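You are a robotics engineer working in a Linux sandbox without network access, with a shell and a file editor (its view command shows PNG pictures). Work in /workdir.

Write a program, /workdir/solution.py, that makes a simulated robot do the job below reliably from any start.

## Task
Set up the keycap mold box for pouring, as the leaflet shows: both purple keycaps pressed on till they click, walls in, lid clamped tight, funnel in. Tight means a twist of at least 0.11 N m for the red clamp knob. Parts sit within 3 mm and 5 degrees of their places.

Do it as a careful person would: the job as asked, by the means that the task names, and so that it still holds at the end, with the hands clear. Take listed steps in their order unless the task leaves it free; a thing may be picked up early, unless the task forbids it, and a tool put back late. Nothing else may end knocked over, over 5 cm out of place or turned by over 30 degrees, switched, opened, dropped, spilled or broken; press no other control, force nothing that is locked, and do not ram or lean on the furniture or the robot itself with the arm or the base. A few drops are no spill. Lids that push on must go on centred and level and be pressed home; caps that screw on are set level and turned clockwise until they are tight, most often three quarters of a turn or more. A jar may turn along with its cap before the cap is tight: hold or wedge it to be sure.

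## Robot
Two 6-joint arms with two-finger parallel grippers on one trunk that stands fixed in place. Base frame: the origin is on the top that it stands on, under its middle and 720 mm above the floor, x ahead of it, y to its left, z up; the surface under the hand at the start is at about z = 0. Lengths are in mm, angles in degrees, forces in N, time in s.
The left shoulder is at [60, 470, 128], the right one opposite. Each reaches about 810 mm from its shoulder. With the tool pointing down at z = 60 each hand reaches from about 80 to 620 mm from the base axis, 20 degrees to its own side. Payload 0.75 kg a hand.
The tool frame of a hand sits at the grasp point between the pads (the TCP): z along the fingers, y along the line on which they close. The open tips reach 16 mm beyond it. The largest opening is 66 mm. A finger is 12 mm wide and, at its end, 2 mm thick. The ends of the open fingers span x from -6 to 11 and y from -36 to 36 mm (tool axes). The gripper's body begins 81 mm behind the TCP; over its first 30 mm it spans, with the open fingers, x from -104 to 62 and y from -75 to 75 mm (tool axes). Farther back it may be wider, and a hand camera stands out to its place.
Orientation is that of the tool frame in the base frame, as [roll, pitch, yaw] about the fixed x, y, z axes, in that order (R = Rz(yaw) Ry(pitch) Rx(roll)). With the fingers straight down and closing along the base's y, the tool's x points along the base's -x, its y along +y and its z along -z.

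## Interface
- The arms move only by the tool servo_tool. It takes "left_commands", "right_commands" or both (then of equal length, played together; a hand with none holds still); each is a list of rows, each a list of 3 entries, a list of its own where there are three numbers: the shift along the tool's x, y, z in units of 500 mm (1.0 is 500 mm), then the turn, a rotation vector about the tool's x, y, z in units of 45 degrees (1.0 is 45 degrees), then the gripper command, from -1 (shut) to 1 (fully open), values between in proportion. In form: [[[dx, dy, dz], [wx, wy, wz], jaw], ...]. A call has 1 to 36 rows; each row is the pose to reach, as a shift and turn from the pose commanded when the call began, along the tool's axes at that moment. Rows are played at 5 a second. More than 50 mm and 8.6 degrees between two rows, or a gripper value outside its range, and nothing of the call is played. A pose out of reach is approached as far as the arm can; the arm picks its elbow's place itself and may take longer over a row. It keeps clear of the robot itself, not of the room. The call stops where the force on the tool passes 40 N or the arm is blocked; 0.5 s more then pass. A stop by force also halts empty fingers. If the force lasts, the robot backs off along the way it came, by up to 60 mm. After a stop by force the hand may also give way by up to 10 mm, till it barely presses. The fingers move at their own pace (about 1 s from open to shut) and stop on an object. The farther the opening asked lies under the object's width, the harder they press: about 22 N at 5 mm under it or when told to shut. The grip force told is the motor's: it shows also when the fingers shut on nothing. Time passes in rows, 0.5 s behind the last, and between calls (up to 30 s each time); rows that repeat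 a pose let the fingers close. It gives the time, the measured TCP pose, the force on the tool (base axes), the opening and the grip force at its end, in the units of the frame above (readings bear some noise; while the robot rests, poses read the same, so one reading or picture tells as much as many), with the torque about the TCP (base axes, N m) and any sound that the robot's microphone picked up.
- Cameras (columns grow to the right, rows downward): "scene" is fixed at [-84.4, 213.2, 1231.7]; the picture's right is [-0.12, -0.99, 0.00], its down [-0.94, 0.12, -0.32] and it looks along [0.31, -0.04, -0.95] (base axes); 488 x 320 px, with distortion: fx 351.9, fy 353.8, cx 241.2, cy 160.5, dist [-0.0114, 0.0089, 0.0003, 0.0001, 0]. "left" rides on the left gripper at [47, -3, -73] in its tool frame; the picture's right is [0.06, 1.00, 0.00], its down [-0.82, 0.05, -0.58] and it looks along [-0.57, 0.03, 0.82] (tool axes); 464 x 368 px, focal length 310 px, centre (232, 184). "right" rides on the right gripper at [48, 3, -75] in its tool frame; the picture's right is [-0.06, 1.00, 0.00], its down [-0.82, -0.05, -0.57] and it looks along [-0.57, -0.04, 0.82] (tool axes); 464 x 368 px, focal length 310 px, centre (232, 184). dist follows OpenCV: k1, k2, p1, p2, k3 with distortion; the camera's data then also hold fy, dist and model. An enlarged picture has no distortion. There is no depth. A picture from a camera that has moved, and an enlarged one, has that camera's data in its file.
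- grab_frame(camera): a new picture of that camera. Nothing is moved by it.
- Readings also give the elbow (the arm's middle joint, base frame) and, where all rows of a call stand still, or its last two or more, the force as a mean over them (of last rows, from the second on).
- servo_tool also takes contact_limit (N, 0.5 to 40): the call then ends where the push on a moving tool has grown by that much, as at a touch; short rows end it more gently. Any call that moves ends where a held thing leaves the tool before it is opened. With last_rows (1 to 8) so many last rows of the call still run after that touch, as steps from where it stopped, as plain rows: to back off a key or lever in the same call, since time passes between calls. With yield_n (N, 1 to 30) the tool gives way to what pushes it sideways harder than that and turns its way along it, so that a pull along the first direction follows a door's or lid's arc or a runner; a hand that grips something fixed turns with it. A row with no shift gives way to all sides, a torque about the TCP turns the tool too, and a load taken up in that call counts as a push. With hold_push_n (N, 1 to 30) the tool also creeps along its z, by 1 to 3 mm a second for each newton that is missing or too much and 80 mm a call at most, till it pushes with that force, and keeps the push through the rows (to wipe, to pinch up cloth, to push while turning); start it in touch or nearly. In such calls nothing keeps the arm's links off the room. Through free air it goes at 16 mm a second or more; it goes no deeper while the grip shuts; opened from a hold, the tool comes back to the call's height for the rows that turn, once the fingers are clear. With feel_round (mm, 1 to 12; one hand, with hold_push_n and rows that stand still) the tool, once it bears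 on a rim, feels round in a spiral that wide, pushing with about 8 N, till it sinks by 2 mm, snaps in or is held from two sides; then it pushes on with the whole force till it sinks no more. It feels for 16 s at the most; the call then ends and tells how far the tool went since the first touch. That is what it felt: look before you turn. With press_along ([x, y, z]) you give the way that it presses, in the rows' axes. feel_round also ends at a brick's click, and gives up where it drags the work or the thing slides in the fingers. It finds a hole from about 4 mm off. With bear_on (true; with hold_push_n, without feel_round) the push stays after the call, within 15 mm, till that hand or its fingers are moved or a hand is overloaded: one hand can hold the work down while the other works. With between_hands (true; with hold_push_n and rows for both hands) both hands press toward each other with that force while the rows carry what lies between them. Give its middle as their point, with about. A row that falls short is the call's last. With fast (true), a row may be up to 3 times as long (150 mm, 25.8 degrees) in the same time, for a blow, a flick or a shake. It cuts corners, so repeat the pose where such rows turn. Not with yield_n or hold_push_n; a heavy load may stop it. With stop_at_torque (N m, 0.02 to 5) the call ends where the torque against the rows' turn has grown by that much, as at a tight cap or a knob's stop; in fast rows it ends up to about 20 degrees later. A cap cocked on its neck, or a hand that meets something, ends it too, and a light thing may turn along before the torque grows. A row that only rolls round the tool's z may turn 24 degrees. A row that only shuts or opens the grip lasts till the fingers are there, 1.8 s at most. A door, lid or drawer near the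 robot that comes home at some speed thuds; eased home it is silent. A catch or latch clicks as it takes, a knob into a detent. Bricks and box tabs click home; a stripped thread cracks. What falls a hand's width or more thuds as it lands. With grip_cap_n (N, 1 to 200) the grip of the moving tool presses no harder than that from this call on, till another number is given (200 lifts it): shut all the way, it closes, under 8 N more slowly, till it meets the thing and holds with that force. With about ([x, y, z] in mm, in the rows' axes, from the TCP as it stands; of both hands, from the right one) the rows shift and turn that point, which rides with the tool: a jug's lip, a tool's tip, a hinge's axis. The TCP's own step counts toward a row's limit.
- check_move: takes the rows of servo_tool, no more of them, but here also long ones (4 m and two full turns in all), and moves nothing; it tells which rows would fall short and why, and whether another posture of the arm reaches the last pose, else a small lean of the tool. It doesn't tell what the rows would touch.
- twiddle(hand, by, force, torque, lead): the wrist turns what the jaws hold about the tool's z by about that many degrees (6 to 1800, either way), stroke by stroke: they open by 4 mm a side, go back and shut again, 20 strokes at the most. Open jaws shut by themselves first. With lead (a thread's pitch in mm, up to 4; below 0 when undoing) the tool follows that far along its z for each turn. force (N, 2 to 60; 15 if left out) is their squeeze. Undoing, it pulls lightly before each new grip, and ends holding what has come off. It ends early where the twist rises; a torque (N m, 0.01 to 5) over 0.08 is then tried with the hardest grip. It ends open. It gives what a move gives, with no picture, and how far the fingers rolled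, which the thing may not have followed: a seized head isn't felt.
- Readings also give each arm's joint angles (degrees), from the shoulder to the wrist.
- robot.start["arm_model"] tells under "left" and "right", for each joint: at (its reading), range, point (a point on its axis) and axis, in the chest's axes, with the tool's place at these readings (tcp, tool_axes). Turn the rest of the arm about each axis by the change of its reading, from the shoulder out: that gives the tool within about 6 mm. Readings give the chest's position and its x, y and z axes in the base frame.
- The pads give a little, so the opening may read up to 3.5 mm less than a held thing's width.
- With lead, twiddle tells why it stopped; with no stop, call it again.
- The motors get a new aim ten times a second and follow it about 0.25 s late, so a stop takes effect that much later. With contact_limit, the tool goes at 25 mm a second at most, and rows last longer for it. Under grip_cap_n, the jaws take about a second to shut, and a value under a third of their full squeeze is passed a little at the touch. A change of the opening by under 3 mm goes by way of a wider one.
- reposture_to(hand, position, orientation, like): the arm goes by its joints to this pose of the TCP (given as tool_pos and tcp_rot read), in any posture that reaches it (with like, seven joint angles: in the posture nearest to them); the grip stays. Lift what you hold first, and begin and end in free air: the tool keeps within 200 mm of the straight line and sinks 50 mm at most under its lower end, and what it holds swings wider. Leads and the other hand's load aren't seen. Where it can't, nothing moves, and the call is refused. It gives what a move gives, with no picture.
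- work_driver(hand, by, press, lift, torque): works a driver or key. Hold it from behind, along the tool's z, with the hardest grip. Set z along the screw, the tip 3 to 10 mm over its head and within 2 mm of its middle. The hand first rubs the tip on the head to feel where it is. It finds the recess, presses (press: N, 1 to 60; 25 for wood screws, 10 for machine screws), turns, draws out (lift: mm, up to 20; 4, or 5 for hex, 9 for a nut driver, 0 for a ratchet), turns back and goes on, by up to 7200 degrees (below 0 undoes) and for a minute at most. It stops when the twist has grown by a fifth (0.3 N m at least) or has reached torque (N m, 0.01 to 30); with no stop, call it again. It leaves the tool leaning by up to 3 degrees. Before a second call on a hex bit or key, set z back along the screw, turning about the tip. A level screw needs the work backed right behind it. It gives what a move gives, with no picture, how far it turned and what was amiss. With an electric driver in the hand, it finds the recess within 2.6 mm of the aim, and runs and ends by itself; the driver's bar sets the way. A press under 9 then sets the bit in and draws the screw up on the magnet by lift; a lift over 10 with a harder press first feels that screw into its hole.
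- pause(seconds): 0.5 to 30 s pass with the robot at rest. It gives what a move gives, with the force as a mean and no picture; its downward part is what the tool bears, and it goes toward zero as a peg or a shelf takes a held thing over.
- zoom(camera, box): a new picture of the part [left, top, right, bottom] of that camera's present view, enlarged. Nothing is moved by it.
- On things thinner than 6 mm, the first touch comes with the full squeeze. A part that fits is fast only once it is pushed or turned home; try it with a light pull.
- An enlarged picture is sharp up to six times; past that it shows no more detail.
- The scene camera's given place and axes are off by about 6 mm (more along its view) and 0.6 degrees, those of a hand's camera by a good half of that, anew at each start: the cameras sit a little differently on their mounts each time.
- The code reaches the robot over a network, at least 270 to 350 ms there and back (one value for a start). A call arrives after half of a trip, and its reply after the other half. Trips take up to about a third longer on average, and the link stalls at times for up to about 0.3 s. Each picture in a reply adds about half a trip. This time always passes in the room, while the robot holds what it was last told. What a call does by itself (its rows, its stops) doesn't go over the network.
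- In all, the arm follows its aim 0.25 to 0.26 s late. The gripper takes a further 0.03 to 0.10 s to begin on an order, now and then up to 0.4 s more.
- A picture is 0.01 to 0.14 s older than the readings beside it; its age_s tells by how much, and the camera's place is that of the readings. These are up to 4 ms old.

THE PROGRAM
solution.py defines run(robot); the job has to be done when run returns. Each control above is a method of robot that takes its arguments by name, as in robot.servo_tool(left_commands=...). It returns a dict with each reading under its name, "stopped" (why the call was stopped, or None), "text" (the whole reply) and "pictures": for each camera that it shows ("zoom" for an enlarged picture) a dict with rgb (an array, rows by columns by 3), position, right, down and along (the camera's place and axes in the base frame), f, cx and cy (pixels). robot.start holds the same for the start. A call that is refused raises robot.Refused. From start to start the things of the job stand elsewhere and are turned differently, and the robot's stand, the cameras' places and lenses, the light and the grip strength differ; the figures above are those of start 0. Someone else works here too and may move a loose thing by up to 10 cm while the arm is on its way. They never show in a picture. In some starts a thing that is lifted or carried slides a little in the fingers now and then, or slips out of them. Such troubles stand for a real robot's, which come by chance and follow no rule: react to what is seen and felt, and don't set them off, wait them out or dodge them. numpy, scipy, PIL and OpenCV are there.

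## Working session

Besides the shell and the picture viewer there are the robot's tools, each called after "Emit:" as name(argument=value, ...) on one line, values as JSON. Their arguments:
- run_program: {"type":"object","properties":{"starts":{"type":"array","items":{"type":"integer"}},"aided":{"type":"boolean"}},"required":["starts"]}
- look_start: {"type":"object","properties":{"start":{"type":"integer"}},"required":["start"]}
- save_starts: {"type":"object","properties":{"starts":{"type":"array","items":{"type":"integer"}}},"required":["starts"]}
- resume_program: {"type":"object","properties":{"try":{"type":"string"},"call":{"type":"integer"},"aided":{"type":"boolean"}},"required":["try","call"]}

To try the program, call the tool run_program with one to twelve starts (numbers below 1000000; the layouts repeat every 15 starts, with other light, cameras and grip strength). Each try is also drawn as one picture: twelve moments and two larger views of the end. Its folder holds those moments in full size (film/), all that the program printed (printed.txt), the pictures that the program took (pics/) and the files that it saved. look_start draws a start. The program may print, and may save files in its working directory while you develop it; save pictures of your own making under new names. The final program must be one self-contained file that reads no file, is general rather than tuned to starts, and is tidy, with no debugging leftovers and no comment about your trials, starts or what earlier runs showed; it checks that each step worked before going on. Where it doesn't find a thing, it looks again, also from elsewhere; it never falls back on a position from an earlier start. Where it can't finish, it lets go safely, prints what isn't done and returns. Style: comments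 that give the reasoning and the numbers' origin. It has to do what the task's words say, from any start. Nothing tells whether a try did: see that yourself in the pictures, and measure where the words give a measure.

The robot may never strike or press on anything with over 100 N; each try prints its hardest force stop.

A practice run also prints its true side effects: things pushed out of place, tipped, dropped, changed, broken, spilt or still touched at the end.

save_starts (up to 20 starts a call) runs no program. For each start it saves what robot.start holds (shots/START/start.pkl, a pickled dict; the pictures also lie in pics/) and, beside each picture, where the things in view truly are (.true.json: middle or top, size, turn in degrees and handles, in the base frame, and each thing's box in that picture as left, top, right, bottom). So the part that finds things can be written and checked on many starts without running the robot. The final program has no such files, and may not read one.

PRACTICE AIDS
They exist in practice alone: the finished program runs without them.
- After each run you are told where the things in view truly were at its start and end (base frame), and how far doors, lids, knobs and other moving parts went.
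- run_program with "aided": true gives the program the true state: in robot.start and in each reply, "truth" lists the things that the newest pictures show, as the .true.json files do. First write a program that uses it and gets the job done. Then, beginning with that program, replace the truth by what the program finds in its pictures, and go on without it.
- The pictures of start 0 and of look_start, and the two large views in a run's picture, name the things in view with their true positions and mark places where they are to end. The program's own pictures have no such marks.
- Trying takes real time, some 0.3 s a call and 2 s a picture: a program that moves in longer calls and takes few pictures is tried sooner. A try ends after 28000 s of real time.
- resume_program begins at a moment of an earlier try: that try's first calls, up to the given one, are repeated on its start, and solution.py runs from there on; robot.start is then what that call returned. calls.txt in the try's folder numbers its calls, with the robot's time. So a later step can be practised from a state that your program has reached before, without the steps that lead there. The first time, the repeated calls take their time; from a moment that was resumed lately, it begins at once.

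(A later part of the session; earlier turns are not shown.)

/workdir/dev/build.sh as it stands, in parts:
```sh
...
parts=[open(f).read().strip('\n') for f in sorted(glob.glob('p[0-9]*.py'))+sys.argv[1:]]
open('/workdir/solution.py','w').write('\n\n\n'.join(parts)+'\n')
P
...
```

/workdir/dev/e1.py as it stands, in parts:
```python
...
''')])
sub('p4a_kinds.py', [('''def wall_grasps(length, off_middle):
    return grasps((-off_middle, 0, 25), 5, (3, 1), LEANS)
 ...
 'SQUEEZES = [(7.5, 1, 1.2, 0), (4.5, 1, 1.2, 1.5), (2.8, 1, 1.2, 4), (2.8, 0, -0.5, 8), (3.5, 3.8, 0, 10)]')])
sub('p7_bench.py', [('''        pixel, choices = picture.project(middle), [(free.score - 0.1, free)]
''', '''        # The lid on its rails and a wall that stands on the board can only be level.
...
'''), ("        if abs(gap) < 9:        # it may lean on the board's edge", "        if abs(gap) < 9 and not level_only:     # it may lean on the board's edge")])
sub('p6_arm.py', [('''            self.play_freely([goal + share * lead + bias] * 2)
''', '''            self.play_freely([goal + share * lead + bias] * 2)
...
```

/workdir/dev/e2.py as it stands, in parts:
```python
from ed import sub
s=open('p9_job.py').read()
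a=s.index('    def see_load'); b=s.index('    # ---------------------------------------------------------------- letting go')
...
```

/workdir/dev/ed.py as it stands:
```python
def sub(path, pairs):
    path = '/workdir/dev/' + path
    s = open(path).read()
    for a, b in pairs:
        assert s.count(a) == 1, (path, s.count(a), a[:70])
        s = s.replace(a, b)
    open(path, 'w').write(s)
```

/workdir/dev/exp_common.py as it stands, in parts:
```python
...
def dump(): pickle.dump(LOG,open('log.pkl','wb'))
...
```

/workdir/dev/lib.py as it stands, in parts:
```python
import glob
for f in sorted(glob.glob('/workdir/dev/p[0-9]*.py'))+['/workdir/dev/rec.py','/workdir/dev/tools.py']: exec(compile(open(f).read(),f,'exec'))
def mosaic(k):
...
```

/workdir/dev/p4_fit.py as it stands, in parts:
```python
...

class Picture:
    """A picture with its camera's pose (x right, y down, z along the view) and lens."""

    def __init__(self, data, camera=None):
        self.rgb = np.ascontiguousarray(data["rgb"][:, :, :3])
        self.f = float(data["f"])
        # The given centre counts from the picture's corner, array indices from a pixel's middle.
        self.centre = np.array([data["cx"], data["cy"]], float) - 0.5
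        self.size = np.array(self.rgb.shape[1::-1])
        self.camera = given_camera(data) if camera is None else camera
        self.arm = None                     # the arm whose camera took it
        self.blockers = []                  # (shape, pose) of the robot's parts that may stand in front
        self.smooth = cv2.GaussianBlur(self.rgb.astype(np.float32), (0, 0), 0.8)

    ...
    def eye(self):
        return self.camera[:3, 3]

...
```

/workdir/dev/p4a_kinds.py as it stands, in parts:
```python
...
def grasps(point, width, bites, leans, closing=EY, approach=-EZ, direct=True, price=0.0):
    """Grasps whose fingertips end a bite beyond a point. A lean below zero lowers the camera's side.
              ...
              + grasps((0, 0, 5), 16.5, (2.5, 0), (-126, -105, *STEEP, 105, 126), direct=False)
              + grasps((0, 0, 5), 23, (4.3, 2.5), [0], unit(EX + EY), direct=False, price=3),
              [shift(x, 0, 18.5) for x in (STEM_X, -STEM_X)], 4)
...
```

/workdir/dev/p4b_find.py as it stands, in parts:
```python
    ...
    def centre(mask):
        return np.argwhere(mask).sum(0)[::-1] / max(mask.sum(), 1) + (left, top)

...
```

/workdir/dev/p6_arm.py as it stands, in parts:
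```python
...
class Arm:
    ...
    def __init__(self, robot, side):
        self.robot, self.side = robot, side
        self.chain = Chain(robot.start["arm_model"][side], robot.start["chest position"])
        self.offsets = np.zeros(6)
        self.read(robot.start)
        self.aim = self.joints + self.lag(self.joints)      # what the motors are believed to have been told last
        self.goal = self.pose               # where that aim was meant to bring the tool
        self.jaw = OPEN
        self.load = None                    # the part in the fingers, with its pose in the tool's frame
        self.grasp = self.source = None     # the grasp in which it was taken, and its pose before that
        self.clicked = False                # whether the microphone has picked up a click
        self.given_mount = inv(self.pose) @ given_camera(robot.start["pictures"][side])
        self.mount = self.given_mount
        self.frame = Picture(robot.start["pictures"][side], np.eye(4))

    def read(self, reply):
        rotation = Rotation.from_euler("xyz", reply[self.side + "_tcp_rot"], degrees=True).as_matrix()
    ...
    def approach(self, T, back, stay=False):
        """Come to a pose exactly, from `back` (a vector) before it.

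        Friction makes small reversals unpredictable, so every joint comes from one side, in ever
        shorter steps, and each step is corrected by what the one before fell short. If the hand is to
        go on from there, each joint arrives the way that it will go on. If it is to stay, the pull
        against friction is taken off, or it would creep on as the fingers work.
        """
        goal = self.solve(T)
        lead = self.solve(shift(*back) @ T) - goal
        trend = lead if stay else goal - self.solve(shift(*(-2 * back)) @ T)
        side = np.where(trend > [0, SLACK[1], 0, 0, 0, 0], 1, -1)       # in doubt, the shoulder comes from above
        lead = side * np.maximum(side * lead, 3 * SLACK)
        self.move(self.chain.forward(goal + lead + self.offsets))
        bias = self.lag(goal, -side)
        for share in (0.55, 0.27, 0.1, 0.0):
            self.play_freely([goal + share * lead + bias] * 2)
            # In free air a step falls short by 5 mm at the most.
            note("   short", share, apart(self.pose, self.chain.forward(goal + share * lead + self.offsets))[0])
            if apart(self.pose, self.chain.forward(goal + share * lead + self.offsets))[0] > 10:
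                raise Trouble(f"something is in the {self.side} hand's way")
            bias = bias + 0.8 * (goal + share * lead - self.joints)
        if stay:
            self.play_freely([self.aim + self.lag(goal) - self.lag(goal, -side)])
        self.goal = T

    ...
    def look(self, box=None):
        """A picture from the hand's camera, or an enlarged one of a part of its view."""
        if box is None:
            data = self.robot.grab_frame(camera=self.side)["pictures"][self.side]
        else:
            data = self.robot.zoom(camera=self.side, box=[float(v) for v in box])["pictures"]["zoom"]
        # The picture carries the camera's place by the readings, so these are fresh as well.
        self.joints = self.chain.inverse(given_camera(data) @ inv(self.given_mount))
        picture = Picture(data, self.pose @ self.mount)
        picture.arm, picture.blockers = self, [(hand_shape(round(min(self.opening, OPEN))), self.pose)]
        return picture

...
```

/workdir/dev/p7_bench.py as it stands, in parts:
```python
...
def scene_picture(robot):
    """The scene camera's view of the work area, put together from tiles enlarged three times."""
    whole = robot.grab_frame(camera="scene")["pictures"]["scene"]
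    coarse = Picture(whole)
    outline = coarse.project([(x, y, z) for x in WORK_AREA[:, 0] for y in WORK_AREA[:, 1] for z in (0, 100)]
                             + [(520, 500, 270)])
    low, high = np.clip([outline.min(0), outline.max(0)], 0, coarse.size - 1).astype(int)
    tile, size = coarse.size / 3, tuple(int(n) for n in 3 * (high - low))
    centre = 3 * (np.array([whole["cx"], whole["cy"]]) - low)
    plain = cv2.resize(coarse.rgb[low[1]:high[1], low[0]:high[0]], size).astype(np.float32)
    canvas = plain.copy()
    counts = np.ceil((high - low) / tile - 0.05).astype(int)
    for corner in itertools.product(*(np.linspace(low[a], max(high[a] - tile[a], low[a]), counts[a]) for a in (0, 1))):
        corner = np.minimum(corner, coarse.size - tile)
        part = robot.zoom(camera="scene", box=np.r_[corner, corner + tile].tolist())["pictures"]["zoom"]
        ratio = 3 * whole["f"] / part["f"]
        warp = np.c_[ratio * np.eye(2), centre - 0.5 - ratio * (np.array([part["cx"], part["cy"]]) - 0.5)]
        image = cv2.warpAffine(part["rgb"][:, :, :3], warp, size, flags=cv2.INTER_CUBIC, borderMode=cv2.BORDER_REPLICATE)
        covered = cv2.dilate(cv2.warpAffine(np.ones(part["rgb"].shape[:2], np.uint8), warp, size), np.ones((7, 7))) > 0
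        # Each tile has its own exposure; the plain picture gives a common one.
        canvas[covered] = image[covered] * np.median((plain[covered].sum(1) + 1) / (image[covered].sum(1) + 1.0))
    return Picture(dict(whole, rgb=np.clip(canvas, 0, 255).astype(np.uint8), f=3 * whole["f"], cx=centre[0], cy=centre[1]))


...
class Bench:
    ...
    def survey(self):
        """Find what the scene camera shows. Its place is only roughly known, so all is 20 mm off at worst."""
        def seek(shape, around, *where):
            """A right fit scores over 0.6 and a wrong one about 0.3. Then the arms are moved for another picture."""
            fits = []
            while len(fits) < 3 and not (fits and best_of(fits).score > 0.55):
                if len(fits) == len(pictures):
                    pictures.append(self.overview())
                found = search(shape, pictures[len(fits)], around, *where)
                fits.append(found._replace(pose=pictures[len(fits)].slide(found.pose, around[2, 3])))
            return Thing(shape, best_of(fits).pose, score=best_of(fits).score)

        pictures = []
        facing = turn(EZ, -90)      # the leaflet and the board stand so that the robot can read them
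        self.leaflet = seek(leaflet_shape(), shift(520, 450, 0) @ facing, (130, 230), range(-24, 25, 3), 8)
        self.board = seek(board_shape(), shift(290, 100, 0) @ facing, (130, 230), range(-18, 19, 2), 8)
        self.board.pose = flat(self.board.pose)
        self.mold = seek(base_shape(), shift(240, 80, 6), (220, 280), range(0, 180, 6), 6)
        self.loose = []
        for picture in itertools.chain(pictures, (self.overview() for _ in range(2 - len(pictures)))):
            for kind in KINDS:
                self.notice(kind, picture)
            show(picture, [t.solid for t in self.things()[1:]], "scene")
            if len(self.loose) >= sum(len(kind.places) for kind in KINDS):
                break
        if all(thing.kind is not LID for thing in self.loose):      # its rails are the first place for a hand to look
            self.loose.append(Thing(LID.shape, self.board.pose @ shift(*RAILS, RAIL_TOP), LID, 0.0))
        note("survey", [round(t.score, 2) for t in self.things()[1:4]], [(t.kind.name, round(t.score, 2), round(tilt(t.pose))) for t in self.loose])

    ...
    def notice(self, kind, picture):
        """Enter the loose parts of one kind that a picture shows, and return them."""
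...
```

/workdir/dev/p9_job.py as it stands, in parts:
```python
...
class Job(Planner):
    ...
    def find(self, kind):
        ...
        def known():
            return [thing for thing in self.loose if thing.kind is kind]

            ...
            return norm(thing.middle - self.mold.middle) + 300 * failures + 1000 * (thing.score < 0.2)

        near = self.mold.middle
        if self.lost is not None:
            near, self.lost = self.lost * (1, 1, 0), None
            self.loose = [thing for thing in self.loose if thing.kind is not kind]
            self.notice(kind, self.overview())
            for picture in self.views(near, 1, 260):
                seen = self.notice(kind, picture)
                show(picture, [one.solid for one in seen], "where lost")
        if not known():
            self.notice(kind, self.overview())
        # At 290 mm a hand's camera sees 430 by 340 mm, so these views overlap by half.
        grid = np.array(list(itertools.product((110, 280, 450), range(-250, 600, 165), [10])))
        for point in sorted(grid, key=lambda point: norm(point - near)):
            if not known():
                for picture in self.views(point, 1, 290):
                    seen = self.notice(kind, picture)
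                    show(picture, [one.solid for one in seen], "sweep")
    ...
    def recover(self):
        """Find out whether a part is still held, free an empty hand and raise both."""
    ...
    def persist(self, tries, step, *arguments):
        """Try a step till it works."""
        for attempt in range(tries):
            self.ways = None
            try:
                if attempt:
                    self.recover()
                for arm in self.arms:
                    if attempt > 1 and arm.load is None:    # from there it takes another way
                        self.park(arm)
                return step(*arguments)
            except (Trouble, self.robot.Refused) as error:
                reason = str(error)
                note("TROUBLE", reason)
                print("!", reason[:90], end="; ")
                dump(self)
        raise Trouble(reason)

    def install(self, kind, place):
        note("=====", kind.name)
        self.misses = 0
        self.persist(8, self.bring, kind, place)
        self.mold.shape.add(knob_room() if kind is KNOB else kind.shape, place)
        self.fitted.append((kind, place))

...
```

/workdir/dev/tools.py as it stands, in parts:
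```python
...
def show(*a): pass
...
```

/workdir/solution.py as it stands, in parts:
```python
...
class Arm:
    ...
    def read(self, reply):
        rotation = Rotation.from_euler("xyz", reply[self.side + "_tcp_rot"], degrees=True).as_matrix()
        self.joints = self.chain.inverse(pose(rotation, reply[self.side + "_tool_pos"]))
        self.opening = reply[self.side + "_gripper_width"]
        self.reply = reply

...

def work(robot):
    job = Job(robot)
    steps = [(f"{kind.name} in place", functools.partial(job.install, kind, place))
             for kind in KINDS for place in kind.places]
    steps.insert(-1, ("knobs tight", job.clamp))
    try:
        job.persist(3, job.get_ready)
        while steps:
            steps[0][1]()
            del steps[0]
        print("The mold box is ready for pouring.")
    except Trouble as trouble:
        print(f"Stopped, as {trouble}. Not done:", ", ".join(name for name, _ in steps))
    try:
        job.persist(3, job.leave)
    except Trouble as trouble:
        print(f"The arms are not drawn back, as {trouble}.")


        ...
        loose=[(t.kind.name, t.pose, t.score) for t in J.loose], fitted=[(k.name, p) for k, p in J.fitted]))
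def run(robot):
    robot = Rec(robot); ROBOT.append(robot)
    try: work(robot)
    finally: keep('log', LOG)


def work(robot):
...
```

```bash
cd /workdir/dev; mkdir -p bak6; cp p*.py bak6/; python3 - <<'E'
from ed import sub
sub('p4_fit.py',[('''class Picture:
    """A picture with its camera's pose (x right, y down, z along the view) and lens."""

    def __init__(self, data, camera=None):
''','''def colour_gains(data):
    """Factors for red, green and blue that take out a camera's colour cast, from a picture that shows the table.

    The table is the brightest of what is pale and not overexposed. The paints' hues hold where it is a little warm.
    """
    colours = data["rgb"][:, :, :3].reshape(-1, 3).astype(float)
    pale = colours[(colours.max(1) < 250) & (colours.min(1) > 0.68 * colours.max(1))]
    table = np.median(pale[pale.min(1) >= np.percentile(pale.min(1), 70)], axis=0)
    return np.clip(np.array([1.04, 1, 0.96]) * table[1] / table, 0.85, 1.15)


class Picture:
    """A picture with its camera's pose (x right, y down, z along the view) and lens."""

    def __init__(self, data, camera=None, gains=1.0):
'''),("self.smooth = cv2.GaussianBlur(self.rgb.astype(np.float32), (0, 0), 0.8)","self.smooth = cv2.GaussianBlur((self.rgb * gains).astype(np.float32), (0, 0), 0.8)")])
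sub('p6_arm.py',[('''        self.frame = Picture(robot.start["pictures"][side], np.eye(4))
''','''        self.frame = Picture(robot.start["pictures"][side], np.eye(4))
        self.gains = colour_gains(robot.start["pictures"][side])
'''),("picture = Picture(data, self.pose @ self.mount)","picture = Picture(data, self.pose @ self.mount, self.gains)"),
("falls short by 5 mm at the most","falls short by 7 mm at the most")])
sub('p7_bench.py',[('''    return Picture(dict(whole, rgb=np.clip(canvas, 0, 255).astype(np.uint8), f=3 * whole["f"], cx=centre[0], cy=centre[1]))
''','''    joined = dict(whole, rgb=np.clip(canvas, 0, 255).astype(np.uint8), f=3 * whole["f"], cx=centre[0], cy=centre[1])
    return Picture(joined, gains=colour_gains(whole))
''')])
sub('p4a_kinds.py',[("grasps((0, 0, 5), 23, (4.3","grasps((0, 0, 5), 24, (4.3")])
sub('p9_job.py',[("self.persist(8, self.bring","self.persist(10, self.bring"),
('''                print("!", reason[:90], end="; ")
''','''                dump(self)
'''),('''                dump(self)
                dump(self)
''','''                dump(self)
'''),
('''                if attempt:
                    self.recover()
''','''                if attempt:
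                    print(f"Trying again, as {reason}.")
                    self.recover()
'''),
('''                seen = self.notice(kind, picture)
                show(picture, [one.solid for one in seen], "where lost")
''','''                self.notice(kind, picture)
                show(picture, [one.solid for one in known()], "where lost")
'''),
('''                    seen = self.notice(kind, picture)
                    show(picture, [one.solid for one in seen], "sweep")
''','''                    self.notice(kind, picture)
                    show(picture, [one.solid for one in known()], "sweep")
''')])
E
cat p0_head.py p1_geometry.py p2_shape.py p3_models.py; sed -n 280,298p p9_job.py
```

```text
import collections
import copy
import functools
import itertools

import cv2
import numpy as np
from scipy.optimize import least_squares
from scipy.spatial import ConvexHull
from scipy.spatial.transform import Rotation
# ======================================================================================
# Poses: 4 x 4 matrices, lengths in mm, angles in degrees unless a name says otherwise
# ======================================================================================

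EX, EY, EZ = np.eye(3)


def pose(R=None, p=(0, 0, 0)):
    T = np.eye(4)
    if R is not None:
        T[:3, :3] = R
    T[:3, 3] = p
    return T


def shift(x=0.0, y=0.0, z=0.0):
    return pose(p=(x, y, z))


def turn(axis, degrees):
    return pose(cv2.Rodrigues(unit(axis) * np.radians(degrees))[0])


def inv(T):
    return pose(T[:3, :3].T, -T[:3, :3].T @ T[:3, 3])


def apply(T, points):
    return np.asarray(points, float) @ T[:3, :3].T + T[:3, 3]


def unit(v):
    v = np.asarray(v, float)
    return v / np.maximum(np.linalg.norm(v, axis=-1, keepdims=True), 1e-12)


def norm(v):
    return float(np.linalg.norm(v))


def rotvec(R):
    """The rotation vector of a matrix, in radians."""
    return Rotation.from_matrix(R[:3, :3]).as_rotvec()


def nudge(T, step):
    """T shifted by step[:3] and turned about its own origin by step[3:] (outer axes, radians)."""
    return pose(cv2.Rodrigues(np.array(step[3:], float))[0] @ T[:3, :3], T[:3, 3] + step[:3])


def difference(A, B):
    """The step with nudge(B, step) == A."""
    return np.r_[A[:3, 3] - B[:3, 3], rotvec(A[:3, :3] @ B[:3, :3].T)]


def apart(A, B):
    """The distance and the angle between two poses."""
    d = difference(A, B)
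    return norm(d[:3]), np.degrees(norm(d[3:]))


def angle(a, b):
    return float(np.degrees(np.arccos(np.clip(unit(a) @ unit(b), -1, 1))))


def heading(v):
    return float(np.degrees(np.arctan2(v[1], v[0])))


def wrap(degrees, period=360.0):
    return (degrees + period / 2) % period - period / 2


def swing(a, b):
    """The shortest turn that takes direction a to direction b."""
    axis = np.cross(unit(a), unit(b))
    if norm(axis) < 1e-9:
        axis = np.cross(a, EX if abs(unit(a)[0]) < 0.9 else EY)
    return turn(axis, angle(a, b))


def line(A, B, length=30.0, degrees=5.0):
    """Poses from just after A up to B, on a straight line and no farther apart than asked."""
    distance, turned = apart(A, B)
    count = int(max(1, np.ceil(distance / length), np.ceil(turned / degrees)))
    step = difference(B, A)
    return [nudge(A, step * k / count) for k in range(1, count + 1)]


def flat(T):
    """A pose laid flat on the table: only its x, y and heading are kept."""
    return shift(*T[:2, 3]) @ turn(EZ, heading(T[:3, 0]))


def tilt(T):
    """How far a pose's z axis is from upright."""
    return angle(T[:3, 2], EZ)
# ======================================================================================
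# Shapes: the edges that a picture of a thing shows, and the solids that hide them
# ======================================================================================


def rectangle(half_x, half_y, z, at=(0, 0)):
    return [(at[0] + sx * half_x, at[1] + sy * half_y, z) for sx, sy in ((1, -1), (1, 1), (-1, 1), (-1, -1))]


class Shape:
    """Points on a thing's edges and round faces, and convex solids that stand for its body.

    An edge point is a row: place, tangent, the normals of its two faces, bevel radius, tone.
    The tone tells whether the thing is brighter (1) or darker (-1) than what lies round it.
    """

    def __init__(self, step=1.5, least=2, rough=0.2):
        self.step, self.least = step, least     # the points' spacing, and how many a short edge should have
        self.rough = rough                  # how far the real thing's edges may be from these
        self.edges = np.zeros((0, 14))
        self.rounds = np.zeros((0, 7))      # axis x, axis y, radius, z, normal (out, up), tone
        self.solids = []                    # planes n.x <= d, as rows (n, d)
        self.hulls = []                     # the corners of each solid

    def edge(self, a, b, n1, n2, bevel=0.0, tone=0):
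        a, b = np.array(a, float), np.array(b, float)
        count = max(2, min(self.least, int(4 * norm(b - a))), int(round(norm(b - a) / self.step)))
        along = (np.arange(count)[:, None] + 0.5) / count
        rest = np.tile(np.r_[unit(b - a), unit(n1), unit(n2), bevel, tone], (count, 1))
        self.edges = np.vstack([self.edges, np.c_[a + along * (b - a), rest]])

    def solid(self, points):
        hull = ConvexHull(points)
        planes = np.unique(hull.equations.round(6), axis=0)
        self.solids.append(planes * [1, 1, 1, -1])
        self.hulls.append(np.asarray(points, float)[hull.vertices])

    @property
    def corners(self):
        return np.vstack(self.hulls)

    def block(self, low, high):
        self.solid(np.array(list(itertools.product(*zip(low, high))), float))

    def prism(self, *outlines, bevel=0.0, tone=0, convex=True):
        """A body through outlines, from its foot up. They run anticlockwise seen from above."""
        rings = np.array(outlines, float)
        sides = unit(np.cross(np.roll(rings[:-1], -1, 1) - rings[:-1], np.diff(rings, axis=0)))
        faces = np.concatenate([0 * rings[:1] - EZ, sides, 0 * rings[:1] + EZ])
        for level, i in np.ndindex(rings.shape[:2]):
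            j = (i + 1) % rings.shape[1]
            self.edge(rings[level, i], rings[level, j], faces[level, i], faces[level + 1, i], bevel, tone)
            if level and np.cross(faces[level, i], faces[level, j])[2] > 0:     # an outer corner
                self.edge(rings[level - 1, j], rings[level, j], faces[level, i], faces[level, j], bevel, tone)
        if convex:
            self.solid(rings.reshape(-1, 3))

    def box(self, half_x, half_y, z0, z1, at=(0, 0), bevel=0.0, tone=0):
        self.prism(*(rectangle(half_x - bevel, half_y - bevel, z, at) for z in (z0 + bevel, z1 - bevel)),
                   bevel=bevel, tone=tone)

    def ring(self, radius, z, n1, n2, at=(0, 0), tone=0):
        """A circular edge; its faces' normals are given as (outward, upward)."""
        count = max(10, int(2 * np.pi * radius / self.step))
        a = 2 * np.pi * (np.arange(count) + 0.5) / count
        out = np.c_[np.cos(a), np.sin(a), 0 * a]
        rows = np.c_[out * radius + [at[0], at[1], z], np.cross(EZ, out),
                     unit(out * n1[0] + EZ * n1[1]), unit(out * n2[0] + EZ * n2[1]),
                     0 * a, 0 * a + tone]
        self.edges = np.vstack([self.edges, rows])

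    def lathe(self, profile, at=(0, 0), tone=0, solid=True):
        """A round face from its (radius, z) profile, bottom up. Only its outline shows."""
        profile = np.array(profile, float)
        for a, b in zip(profile, profile[1:]):
            count = max(1, int(round(norm(b - a) / self.step)))
            normal = unit([b[1] - a[1], a[0] - b[0]])
            rows = [np.r_[at, a + (b - a) * (k + 0.5) / count, normal, tone] for k in range(count)]
            self.rounds = np.vstack([self.rounds, rows])
        if solid:
            around = np.radians(np.arange(0, 360, 30))
            self.solid(np.array([(at[0] + r * np.cos(t), at[1] + r * np.sin(t), z)
                                 for r, z in profile for t in around]))

    def add(self, other, T):
        """Take in another shape, which stands upright at pose T."""
        edges, rounds = other.edges.copy(), other.rounds.copy()
        edges[:, :12] = (edges[:, :12].reshape(-1, 3) @ T[:3, :3].T).reshape(-1, 12)
        edges[:, :3] += T[:3, 3]
        rounds[:, :2] = rounds[:, :2] @ T[:2, :2].T + T[:2, 3]
        rounds[:, 3] += T[2, 3]
        self.edges, self.rounds = np.vstack([self.edges, edges]), np.vstack([self.rounds, rounds])
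        for planes in other.solids:
            normals = planes[:, :3] @ T[:3, :3].T
            self.solids.append(np.c_[normals, planes[:, 3] + normals @ T[:3, 3]])
        self.hulls += [apply(T, hull) for hull in other.hulls]

    def gaps(self, points):
        """About how far each point is from the solids; below zero inside."""
        return np.min([(points @ planes[:, :3].T - planes[:, 3]).max(1) for planes in self.solids], axis=0)

    def distance(self, points, far=40.0):
        """About how far the nearest of the points is from the solids, up to `far`."""
        corners = self.corners
        points = points[np.all((points > corners.min(0) - far) & (points < corners.max(0) + far), axis=1)]
        return min(far, self.gaps(points).min()) if len(points) else far

    def outline(self, eye):
        """Edge points that face an eye: place, tangent, outward way, tone, whether on the outline,
        and whether their face is seen at a grazing angle."""
        e = self.edges
        view = unit(eye - e[:, :3])
        f1, f2 = np.sum(e[:, 6:9] * view, 1), np.sum(e[:, 9:12] * view, 1)
        keep = (np.maximum(f1, f2) > 0.02) & (np.abs(np.sum(e[:, 3:6] * view, 1)) < 0.97)
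        e, view, rim = e[keep], view[keep], (np.minimum(f1, f2) <= 0.02)[keep]
        grazed = np.maximum(f1, f2)[keep] < 0.45
        middle = unit(e[:, 6:9] + e[:, 9:12])
        out = unit(np.cross(e[:, 3:6], view))
        out *= np.where(np.sum(out * middle, 1) < 0, -1, 1)[:, None]
        places = e[:, :3] + e[:, 12:13] * np.where(rim[:, None], out, middle)
        parts = [(places, e[:, 3:6], out, e[:, 13] * rim, rim, grazed)]

        # A round face's outline lies where its normal is square to the line of sight.
        r = self.rounds
        to_eye = eye[:2] - r[:, :2]
        cosine = ((r[:, 4] * r[:, 2] + r[:, 5] * (r[:, 3] - eye[2]))
                  / (r[:, 4] * np.linalg.norm(to_eye, axis=1) + 1e-9))
        keep = np.abs(cosine) < 0.995
        r, to_eye, cosine = r[keep], to_eye[keep], cosine[keep]
        for sign in (1, -1):
            a = np.arctan2(to_eye[:, 1], to_eye[:, 0]) + sign * np.arccos(cosine)
            radial = np.c_[np.cos(a), np.sin(a), 0 * a]
            places = np.c_[r[:, :2], r[:, 3]] + radial * r[:, 2:3]
            out = radial * r[:, 4:5] + EZ * r[:, 5:6]
            parts.append((places, unit(np.cross(out, eye - places)), out, r[:, 6], r[:, 2] > 0, r[:, 2] > 0))
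        return [np.concatenate(column) for column in zip(*parts)]

    def hides(self, points, eye, margin=-0.1):
        """Which points lie behind or inside a solid (grown by margin), seen from eye."""
        hidden = np.zeros(len(points), bool)
        rays = eye - points
        for planes in self.solids:
            room = planes[:, 3] + margin - points @ planes[:, :3].T
            rate = rays @ planes[:, :3].T
            cut = room / np.where(np.abs(rate) < 1e-9, 1e-9, rate)
            enter = np.where(rate < -1e-9, cut, 0).max(1)
            leave = np.where(rate >= -1e-9, cut, 1).min(1)
            hidden |= np.maximum(enter, 0) < np.minimum(leave, 1)
        return hidden
# ======================================================================================
# The kit and the hand. Sizes were measured by fitting these shapes to enlarged pictures.
# A thing's origin is the middle of its underside, x along its length, z up.
# ======================================================================================

PLATE_TOP, PEDESTAL_TOP, POST_TOP, STUD_TOP = 14.0, 17.6, 47.0, 66.0
STUD_X, STEM_X = 68.0, 15.0
WALL_HEIGHT, LID_THICKNESS, KNOB_HEIGHT, FUNNEL_HEIGHT = 34.0, 6.0, 14.0, 42.0
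THREAD = 5.85       # a knob slips over its stud till it is this far above the lid; the pitch is 1 mm
BOARD_TOP, RAIL_TOP, BOARD_HALF = 7.0, 15.0, np.array([300.0, 110.0])
RAILS = np.array([203.0, 40.0])     # the middle between the lid's two rails, on the board
RACKS = np.array([[-197.0, 5.0], [-197.0, 60.0]])       # the middles of the walls' racks, which are 162 mm long


def base_shape():
    s = Shape(1.2)
    s.box(81, 44.7, 1.4, PLATE_TOP, bevel=1.3)
    x0, x1, x2, x3 = 36.2, 41.05, 47.0, 51.8    # each post is an L round a small pillar,
    y0, y1, y2, y3 = 16.15, 21.0, 27.0, 31.85   # with a slot 6 wide on two sides of it
    for a in (1, -1):
        s.box(6.4, 6.4, PLATE_TOP - 0.3, PEDESTAL_TOP, at=(a * STEM_X, 0), bevel=0.3, tone=1)
        stud = (a * STUD_X, 0)
        s.lathe([(2.95, PLATE_TOP), (2.95, STUD_TOP - 1)], at=stud)
        s.ring(1.95, STUD_TOP, (0, 1), (1, 1), at=stud)
        s.ring(2.95, STUD_TOP - 1, (1, 0), (1, 1), at=stud)
        s.ring(2.95, PLATE_TOP, (1, 0), (0, -1), at=stud)
        for b in (1, -1):
            for plan in ([(x3, y3), (x0, y3), (x0, y2), (x1, y2), (x1, y1), (x2, y1), (x2, y0), (x3, y0)],
                         [(x0, y0), (x1, y0), (x1, y1), (x0, y1)]):
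                plan = [(a * x, b * y) for x, y in plan][::a * b]
                s.prism([(x, y, PLATE_TOP) for x, y in plan], [(x, y, POST_TOP) for x, y in plan],
                        tone=-1, convex=False)
            for xa, xb, ya, yb in ((x0, x1, y0, y1), (x0, x3, y2, y3), (x2, x3, y0, y3), (x1, x3, y1, y3)):
                s.block((a * xa, b * ya, PLATE_TOP), (a * xb, b * yb, POST_TOP))
    return s


def keycap_shape():
    s = Shape(0.5)
    s.prism(rectangle(8.95, 8.95, 0), rectangle(7.65, 7.65, 8.4))
    s.ring(6.15, 8.4, (1, 0.3), (0, -1))
    slopes = np.radians([0, 22.5, 45, 67.5, 89])
    s.lathe(np.c_[6.15 * np.cos(slopes), 8.4 + 6.35 * np.sin(slopes)])
    return s


def wall_shape(length):
    """A wall is chamfered alike at its top and its foot, so it has no right way up."""
    s = Shape(2.0, least=20)
    s.prism(*(rectangle(length / 2 - inset, 2.5 - inset, z)
              for inset, z in ((1.2, 0), (0, 1.5), (0, WALL_HEIGHT - 1.5), (1.2, WALL_HEIGHT))))
    return s


def lid_shape():
    s = Shape(1.0)
    s.box(79.4, 28.2, 0, LID_THICKNESS, bevel=0.3)
    for x, radius in ((STUD_X, 3.3), (-STUD_X, 3.3), (30, 1.4), (-30, 1.4), (0, 6.65)):
        s.ring(radius, LID_THICKNESS, (0, 1), (-1, 0), at=(x, 0))
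    return s


def knob_shape():
    s = Shape(0.6, rough=0.5)       # its side is fluted
    for radius, low, high in ((9.1, 0, 3.55), (12.55, 3.55, 13.8)):     # its collar and its body
        s.lathe([(radius, low), (radius, high)])
        s.ring(radius, low, (1, 0), (0, -1))
    s.ring(12.3, 13.8, (1, 0), (0, 1))
    s.ring(3.3, 13.8, (0, 1), (-1, 0))
    s.ring(3.3, 0, (0, -1), (-1, 0))
    return s


def knob_room():
    """All that a knob takes up on its way down the thread, without edges."""
    s = Shape()
    s.solid(np.vstack([knob_shape().corners + height * EZ for height in (0, THREAD)]))
    return s


def funnel_shape():
    s = Shape(0.8)
    s.lathe([(5.2, 0), (5.2, 11)])
    s.lathe([(12, 11), (12, 13), (21, 30), (21, FUNNEL_HEIGHT)], solid=False)
    section = [(4.2, 11), (12, 11), (12, 13), (21, 30), (21, FUNNEL_HEIGHT), (20.3, FUNNEL_HEIGHT), (4.2, 15)]
    for start in range(0, 360, 30):         # the bowl is hollow, so it is made of wedges
        s.solid(np.array([apply(turn(EZ, start + side), (r, 0, z)) for side in (0, 30) for r, z in section]))
    s.ring(5.2, 0, (1, 0), (0, -1))
    s.ring(12, 11, (1, 0), (0, -1))
    s.ring(4, 15, (-1, 0), (-1, 1))
    s.ring(21, 30, (1, 0), (1, -0.5))
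    s.ring(21, FUNNEL_HEIGHT, (1, 0), (0, 1))
    s.ring(19.5, FUNNEL_HEIGHT, (0, 1), (-1, 0))
    return s


def board_shape():
    """The kit's board, with the walls' two racks, the lid's two rails and the funnel's ring."""
    s = Shape(3.0)
    s.box(*BOARD_HALF, 0, BOARD_TOP)
    for rack, side in itertools.product(RACKS, (1, -1)):
        s.box(81, 3.5, BOARD_TOP, 17, at=rack + (0, 6.5 * side))
    for x in (-42, 42):
        s.box(4, 40, BOARD_TOP, RAIL_TOP, at=RAILS + (x, 0))
    s.lathe([(17, BOARD_TOP), (17, 21)], at=(263, -60))
    s.ring(17, 21, (1, 0), (0, 1), at=(263, -60))
    return s


def leaflet_shape():
    """A sheet that leans back on its stand, facing -y: its outline, its grid and its dark last panel."""
    s = Shape(4.0)
    face = shift(y=-96) @ turn(EX, 62)
    strokes = [((x, 0), (x, 302)) for x in (-210, 210)] + [((-210, y), (210, y)) for y in (0, 302)]
    strokes += [((x, 9), (x, 275)) for x in (-201, -67, 67, 201)] + [((-201, y), (201, y)) for y in (9, 98, 186, 275)]
    strokes += [((x, 12), (x, 82)) for x in (73, 196)] + [((73, y), (196, y)) for y in (12, 82)]
    for a, b in strokes:
        s.edge(apply(face, (*a, 0)), apply(face, (*b, 0)), face[:3, 2], face[:3, 2])
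    s.solid(np.array([(x, y, z) for x in (-210, 210) for y, z in ((-95, 0), (47, 266), (97, 0))], float))
    return s


def trunk_shape():
    """The robot's mast, which leans back, and the feet of its arms, in the base frame."""
    s = Shape()
    s.lathe([(55, 0), (55, 60)])
    s.lathe([(38, 60), (38, 110)])
    s.solid(np.array([apply(turn(EZ, a), (26, 0, 0)) + end
                      for a in range(0, 360, 45) for end in ((0, 0, 90), (-170, 0, 560))]))
    for y in (470, -470):
        s.lathe([(104, 0), (104, 19)], at=(60, y))
        s.lathe([(76, 19), (76, 190)], at=(60, y))
    return s


OPEN = 66.0
# A finger from its tip back: z, least and most x, and its inner and outer face beyond the jaws' gap.
FINGER = [(16, -1.8, 8.0, 0.0, 1.8), (-40, -22.4, 19.6, 5.7, 26.4), (-48, -26, 28.5, 5.4, 42), (-81, -32, 28.5, 5.4, 42)]
TIP_X, TIP_Z = 3.1, 16.0


@functools.lru_cache(maxsize=None)
def hand_shape(opening):
    """The hand in its tool frame, with those edges of the fingers that its own camera sees sharply."""
    s = Shape(0.7)
    for side in (1, -1):
        def at(x, beyond, z):
            return x, side * (opening / 2 + beyond), z
        s.edge(at(7.93, -0.03, 16), at(-1.72, -0.06, 16), EZ, -side * EY, tone=-1)
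        s.edge(at(-1.72, -0.06, 16), at(-18.67, 4.68, -30), (-1, 0, 0.3), -side * EY, tone=-1)
        s.edge(at(8.1, 1.76, 16), at(14.29, 15.41, -15), (1, 0, 0.2), (-0.2, side, 0.4), tone=-1)
        for pair in zip(FINGER, FINGER[1:]):
            s.solid(np.array([at(x, beyond, row[0]) for row in pair for x in row[1:3] for beyond in row[3:]]))
    return s


@functools.lru_cache(maxsize=None)
def finger_points(opening):
    """Points along the fingers' edges, closest together at the tips."""
    z, *bounds = np.array(FINGER, float)[::-1].T
    points = []
    for level in [*range(16, -24, -2), *range(-24, -81, -4)]:
        x0, x1, inner, outer = (np.interp(level, z, bound) for bound in bounds)
        points += itertools.product(np.linspace(x0, x1, 5 if level == TIP_Z else 2),
                                    [side * (opening / 2 + beyond) for side in (1, -1) for beyond in (inner, outer)], [level])
    return np.array(points, float)


# The gripper's body as the task gives it, continued up to the wrist, and room for the camera.
BODY_POINTS = np.array([*itertools.product(np.linspace(-104, 62, 12), np.linspace(-75, 75, 11), [-81]),
                        *itertools.product(np.linspace(-104, 62, 6), np.linspace(-75, 75, 6), [-111]),
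                        *itertools.product(np.linspace(-60, 60, 4), np.linspace(-60, 60, 4), [-160, -220]),
                        *itertools.product([35, 60], [-15, 15], [-68])], float)
                break
        return True

    def press(self, arm, place, height, circle=0.0):
        """Lower the held part to a height, after circling there if asked. Tells whether something holds it up."""
        around = [apply(turn(EZ, a), circle * EX) for a in range(0, 720, 45) if circle]
        feet = apply(self.mold.pose @ shift(z=height) @ place, around + [0 * EX])
        # The tool keeps its attitude: a degree's turn back through the joints' slack would put it 3 mm off.
        attitude = arm.goal[:3, :3]
        arm.go_on(*[pose(attitude, foot - attitude @ arm.load.pose[:3, 3]) for foot in feet])
        note("  down", height, circle, blocked(arm), np.array(self.miss(arm, place)), arm.reply[arm.side + "_wrist_force"])
        if circle or blocked(arm): truth(arm.load, arm, self.mold)
        self.check_grip(arm)
        return blocked(arm)

    def push_home(self, arm, place):
        """Lower the held part into its place. Tells whether it got there."""
        kind = arm.load.kind
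        if kind is KEYCAP:      # it clicks at 12 to 20 N
```

```bash
cd /workdir/dev; cat > p0_head.py <<'E'
"""Sets up the keycap mold box for pouring, in the order of its leaflet.

Two keycaps go on their stems till they click, the long and then the short walls into their slots,
the lid over the studs, the two knobs on the studs till they are tight, and the funnel into the lid.

The parts have about a millimetre of play, but the hands are off from their readings by up to 6 degrees.
So all is measured by fitting the things' shapes to the edges in pictures. First each arm looks at the
mold and the lid from several sides, which gives its joints' offsets. Then each part is seen in one
picture with the mold just before it goes in, so that what is left of the arm's error drops out.

Each step is checked by what is seen, felt or heard, and is tried again if it has failed. A part that
has been moved or dropped is sought anew, and one that lies on its side is set upright in steps.
"""

import collections
import copy
import functools
import itertools

import cv2
import numpy as np
from scipy.optimize import least_squares
from scipy.spatial import ConvexHull
from scipy.spatial.transform import Rotation
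E
cat > final.py <<'E'
"""Builds the final solution.py: the sources without the development calls."""
import ast, glob, builtins, re, sys
src = '\n\n\n'.join(open(f).read().strip('\n') for f in sorted(glob.glob('/workdir/dev/p[0-9]*.py'))) + '\n'
DEV = {'note', 'show', 'truth', 'dump'}
def dev(n): return isinstance(n, ast.Expr) and isinstance(n.value, ast.Call) and getattr(n.value.func, 'id', None) in DEV
drop = set()
for n in ast.walk(ast.parse(src)):
    if dev(n) or isinstance(n, ast.If) and not n.orelse and all(map(dev, n.body)):
        drop |= set(range(n.lineno, n.end_lineno + 1))
src = ''.join(l for i, l in enumerate(src.splitlines(True), 1) if i not in drop).replace('def work(robot):', 'def run(robot):')
tree = ast.parse(src)
top = {n.name for n in tree.body if isinstance(n, (ast.FunctionDef, ast.ClassDef))}
top |= {m.id for n in tree.body if isinstance(n, ast.Assign) for t in n.targets for m in ast.walk(t) if isinstance(m, ast.Name)}
top |= {(a.asname or a.name) for n in tree.body if isinstance(n, (ast.Import, ast.ImportFrom)) for a in n.names}
loads = {m.id for m in ast.walk(tree) if isinstance(m, ast.Name) and isinstance(m.ctx, ast.Load)}
attrs = {m.attr for m in ast.walk(tree) if isinstance(m, ast.Attribute) and isinstance(m.ctx, ast.Load)}
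print('unused top', top - loads - {'run'})
print('unused attrs', {m.attr for m in ast.walk(tree) if isinstance(m, ast.Attribute) and isinstance(m.ctx, ast.Store)} - attrs)
funcs = [n for n in tree.body if isinstance(n, ast.FunctionDef)] + [m for n in tree.body if isinstance(n, ast.ClassDef) for m in n.body if isinstance(m, ast.FunctionDef)]
print('unused methods', {f.name for f in funcs} - attrs - loads - {'run', '__init__'})
for f in funcs:
    st = {m.id for m in ast.walk(f) if isinstance(m, ast.Name) and isinstance(m.ctx, ast.Store)} | {m.arg for m in ast.walk(f) if isinstance(m, ast.arg)} | {m.name for m in ast.walk(f) if isinstance(m, ast.FunctionDef) and m is not f}
    ld = {m.id for m in ast.walk(f) if isinstance(m, ast.Name) and isinstance(m.ctx, ast.Load)}
    if st - ld - {'_'}: print('unused in', f.name, st - ld - {'_'})
    if ld - st - top - set(dir(builtins)): print('UNDEFINED in', f.name, ld - st - top - set(dir(builtins)))
for i, l in enumerate(src.splitlines(), 1):
    if len(l) > 120: print(len(l), l)
open(sys.argv[1] if len(sys.argv) > 1 else '/workdir/solution.py', 'w').write(src)
print(len(src.splitlines()), 'lines')
E
python3 final.py /tmp/final.py
```

```text
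unused top set()
unused attrs set()
unused methods set()
UNDEFINED in run {'trouble'}
unused in attitudes {'self'}
UNDEFINED in persist {'error'}
121 FINGER = [(16, -1.8, 8.0, 0.0, 1.8), (-40, -22.4, 19.6, 5.7, 26.4), (-48, -26, 28.5, 5.4, 42), (-81, -32, 28.5, 5.4, 42)]
126                                     [side * (opening / 2 + beyond) for side in (1, -1) for beyond in (inner, outer)], [level])
122     places, tangents, outs, tones, rim, grazed = (column[keep] for column in (places, tangents, outs, tones, rim, grazed))
127     """Grasps of a wall that lies flat. The lowest corner of a fingertip, 4.9 mm from its middle, all but touches the table."""
126 KNOB = Kind("knob", knob_shape(), Paint(2, 7, 0.38), round_turns(24), [(UPRIGHT, 1), (turn(EX, 90), 360), (turn(EX, 180), 1)],
126     blob = cv2.morphologyEx(blob[top:bottom, left:right].astype(np.uint8), cv2.MORPH_CLOSE, np.ones((1 + size // 2,) * 2)) > 0
121         left, top, right, bottom = np.maximum(np.r_[centres[label] - 5 * size, centres[label] + 5 * size], 0).astype(int)
127         points = [*apply(shift(*self.shoulder) @ turn(EZ, -q[0]) @ turn(EY, q[1]), upper), apply(T, -self.hand * EZ), T[:3, 3]]
129         reach = self.chain.upper * np.sin(np.radians(q[1] + self.chain.kink)) + self.chain.fore * np.sin(np.radians(q[1] + q[2]))
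121         image = cv2.warpAffine(part["rgb"][:, :, :3], warp, size, flags=cv2.INTER_CUBIC, borderMode=cv2.BORDER_REPLICATE)
121     points = np.array([*itertools.product(range(60, 441, 20), range(-250, 471, 20), [10]),      # the kit and the leaflet
121     detours = np.array([apart(T, parking(arm))[0] / 10 for T in poses])     # a centimetre farther must show a point more
121         self.parkings = {arm: parkings(arm, np.array(robot.start["pictures"]["scene"]["position"])) for arm in self.arms}
127             path = [*np.linspace(start, start + raised, steps + 1), *np.linspace(start + raised, goal + raised, count + 1)[1:],
123         for yaw, (pitch, roll) in itertools.product(range(0, 360, 30), ((0, 0), (-22, 12), (-22, -12), (18, 0), (-35, 0))):
126         board.pose = flat(fit(board.shape, board.pose, picture, 8, (4, 4, 0.5, 0.1, 0.1, 0.6), others=[self.mold.solid]).pose)
126         seen = [Thing(kind.shape, found.pose, kind, found.score) for found in fits if found.score > (0.25 if close else 0.12)]
132         level_only = self.on_rails(thing) or (kind in WALLS and tilt(free.pose) < 20 and self.inside_board(thing.corners).min() > 0)
124         best = max(choices, key=lambda choice: choice[0] - 0.04 * (angle(choice[1].pose[:3, 2], thing.pose[:3, 2]) > 18))[1]
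121             start = pose((swing(T[:3, 2], thing.anchor[:3, 2]) @ T)[:3, :3], picture.slide(T, thing.anchor[2, 3])[:3, 3])
144         # A close view of the mold, with under 600 edge points, may fit best at a wrong tilt. On the board's edge it leans by 9 degrees at most.
125             if cost < best[0] and all(self.clearance(P @ shift(z=-back), opening, without) > gap for back in (0, 8, 30, 80)):
126         spots = [free[np.linalg.norm(free - near, axis=1).argmin()] for near in (thing.middle, self.mold.middle, (280, 0, 0))]
122                 spots.append(points[np.argmax(room - 1000 * (np.linalg.norm(points - arm.chain.shoulder, axis=1) > 560))])
124         # The hand tilts through only 90 degrees near the table, but a part that is let go aslant falls the rest of the way.
134             return fit(load.shape, start, view, 3, (doubt, doubt, 1, doubt, doubt + (caught or sag != 0), 2 * doubt), load.kind.paint)
124         part = fit(kind.shape, expected, picture.seen_from(self.mold.pose), 4, (0.5, 0.5, 4, 1, 1, 1), kind.paint, in_front)
123                          key=lambda choice: len(choice[1]) + min(choice[0].room(T), 10) - apart(choice[0].pose, T)[0] / 40)
125                                 self.mold.shape.distance(apply(inv(T), other.corners))) for other in self.things(self.mold)))
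125         """Get ready to turn a knob. Less than 105 mm from the mast's axis the hand can hardly turn, so the mold is moved."""
122         """Tighten the knobs in turn, so that the lid stays level. The second may ease the first, which is tried again."""
2270 lines
```

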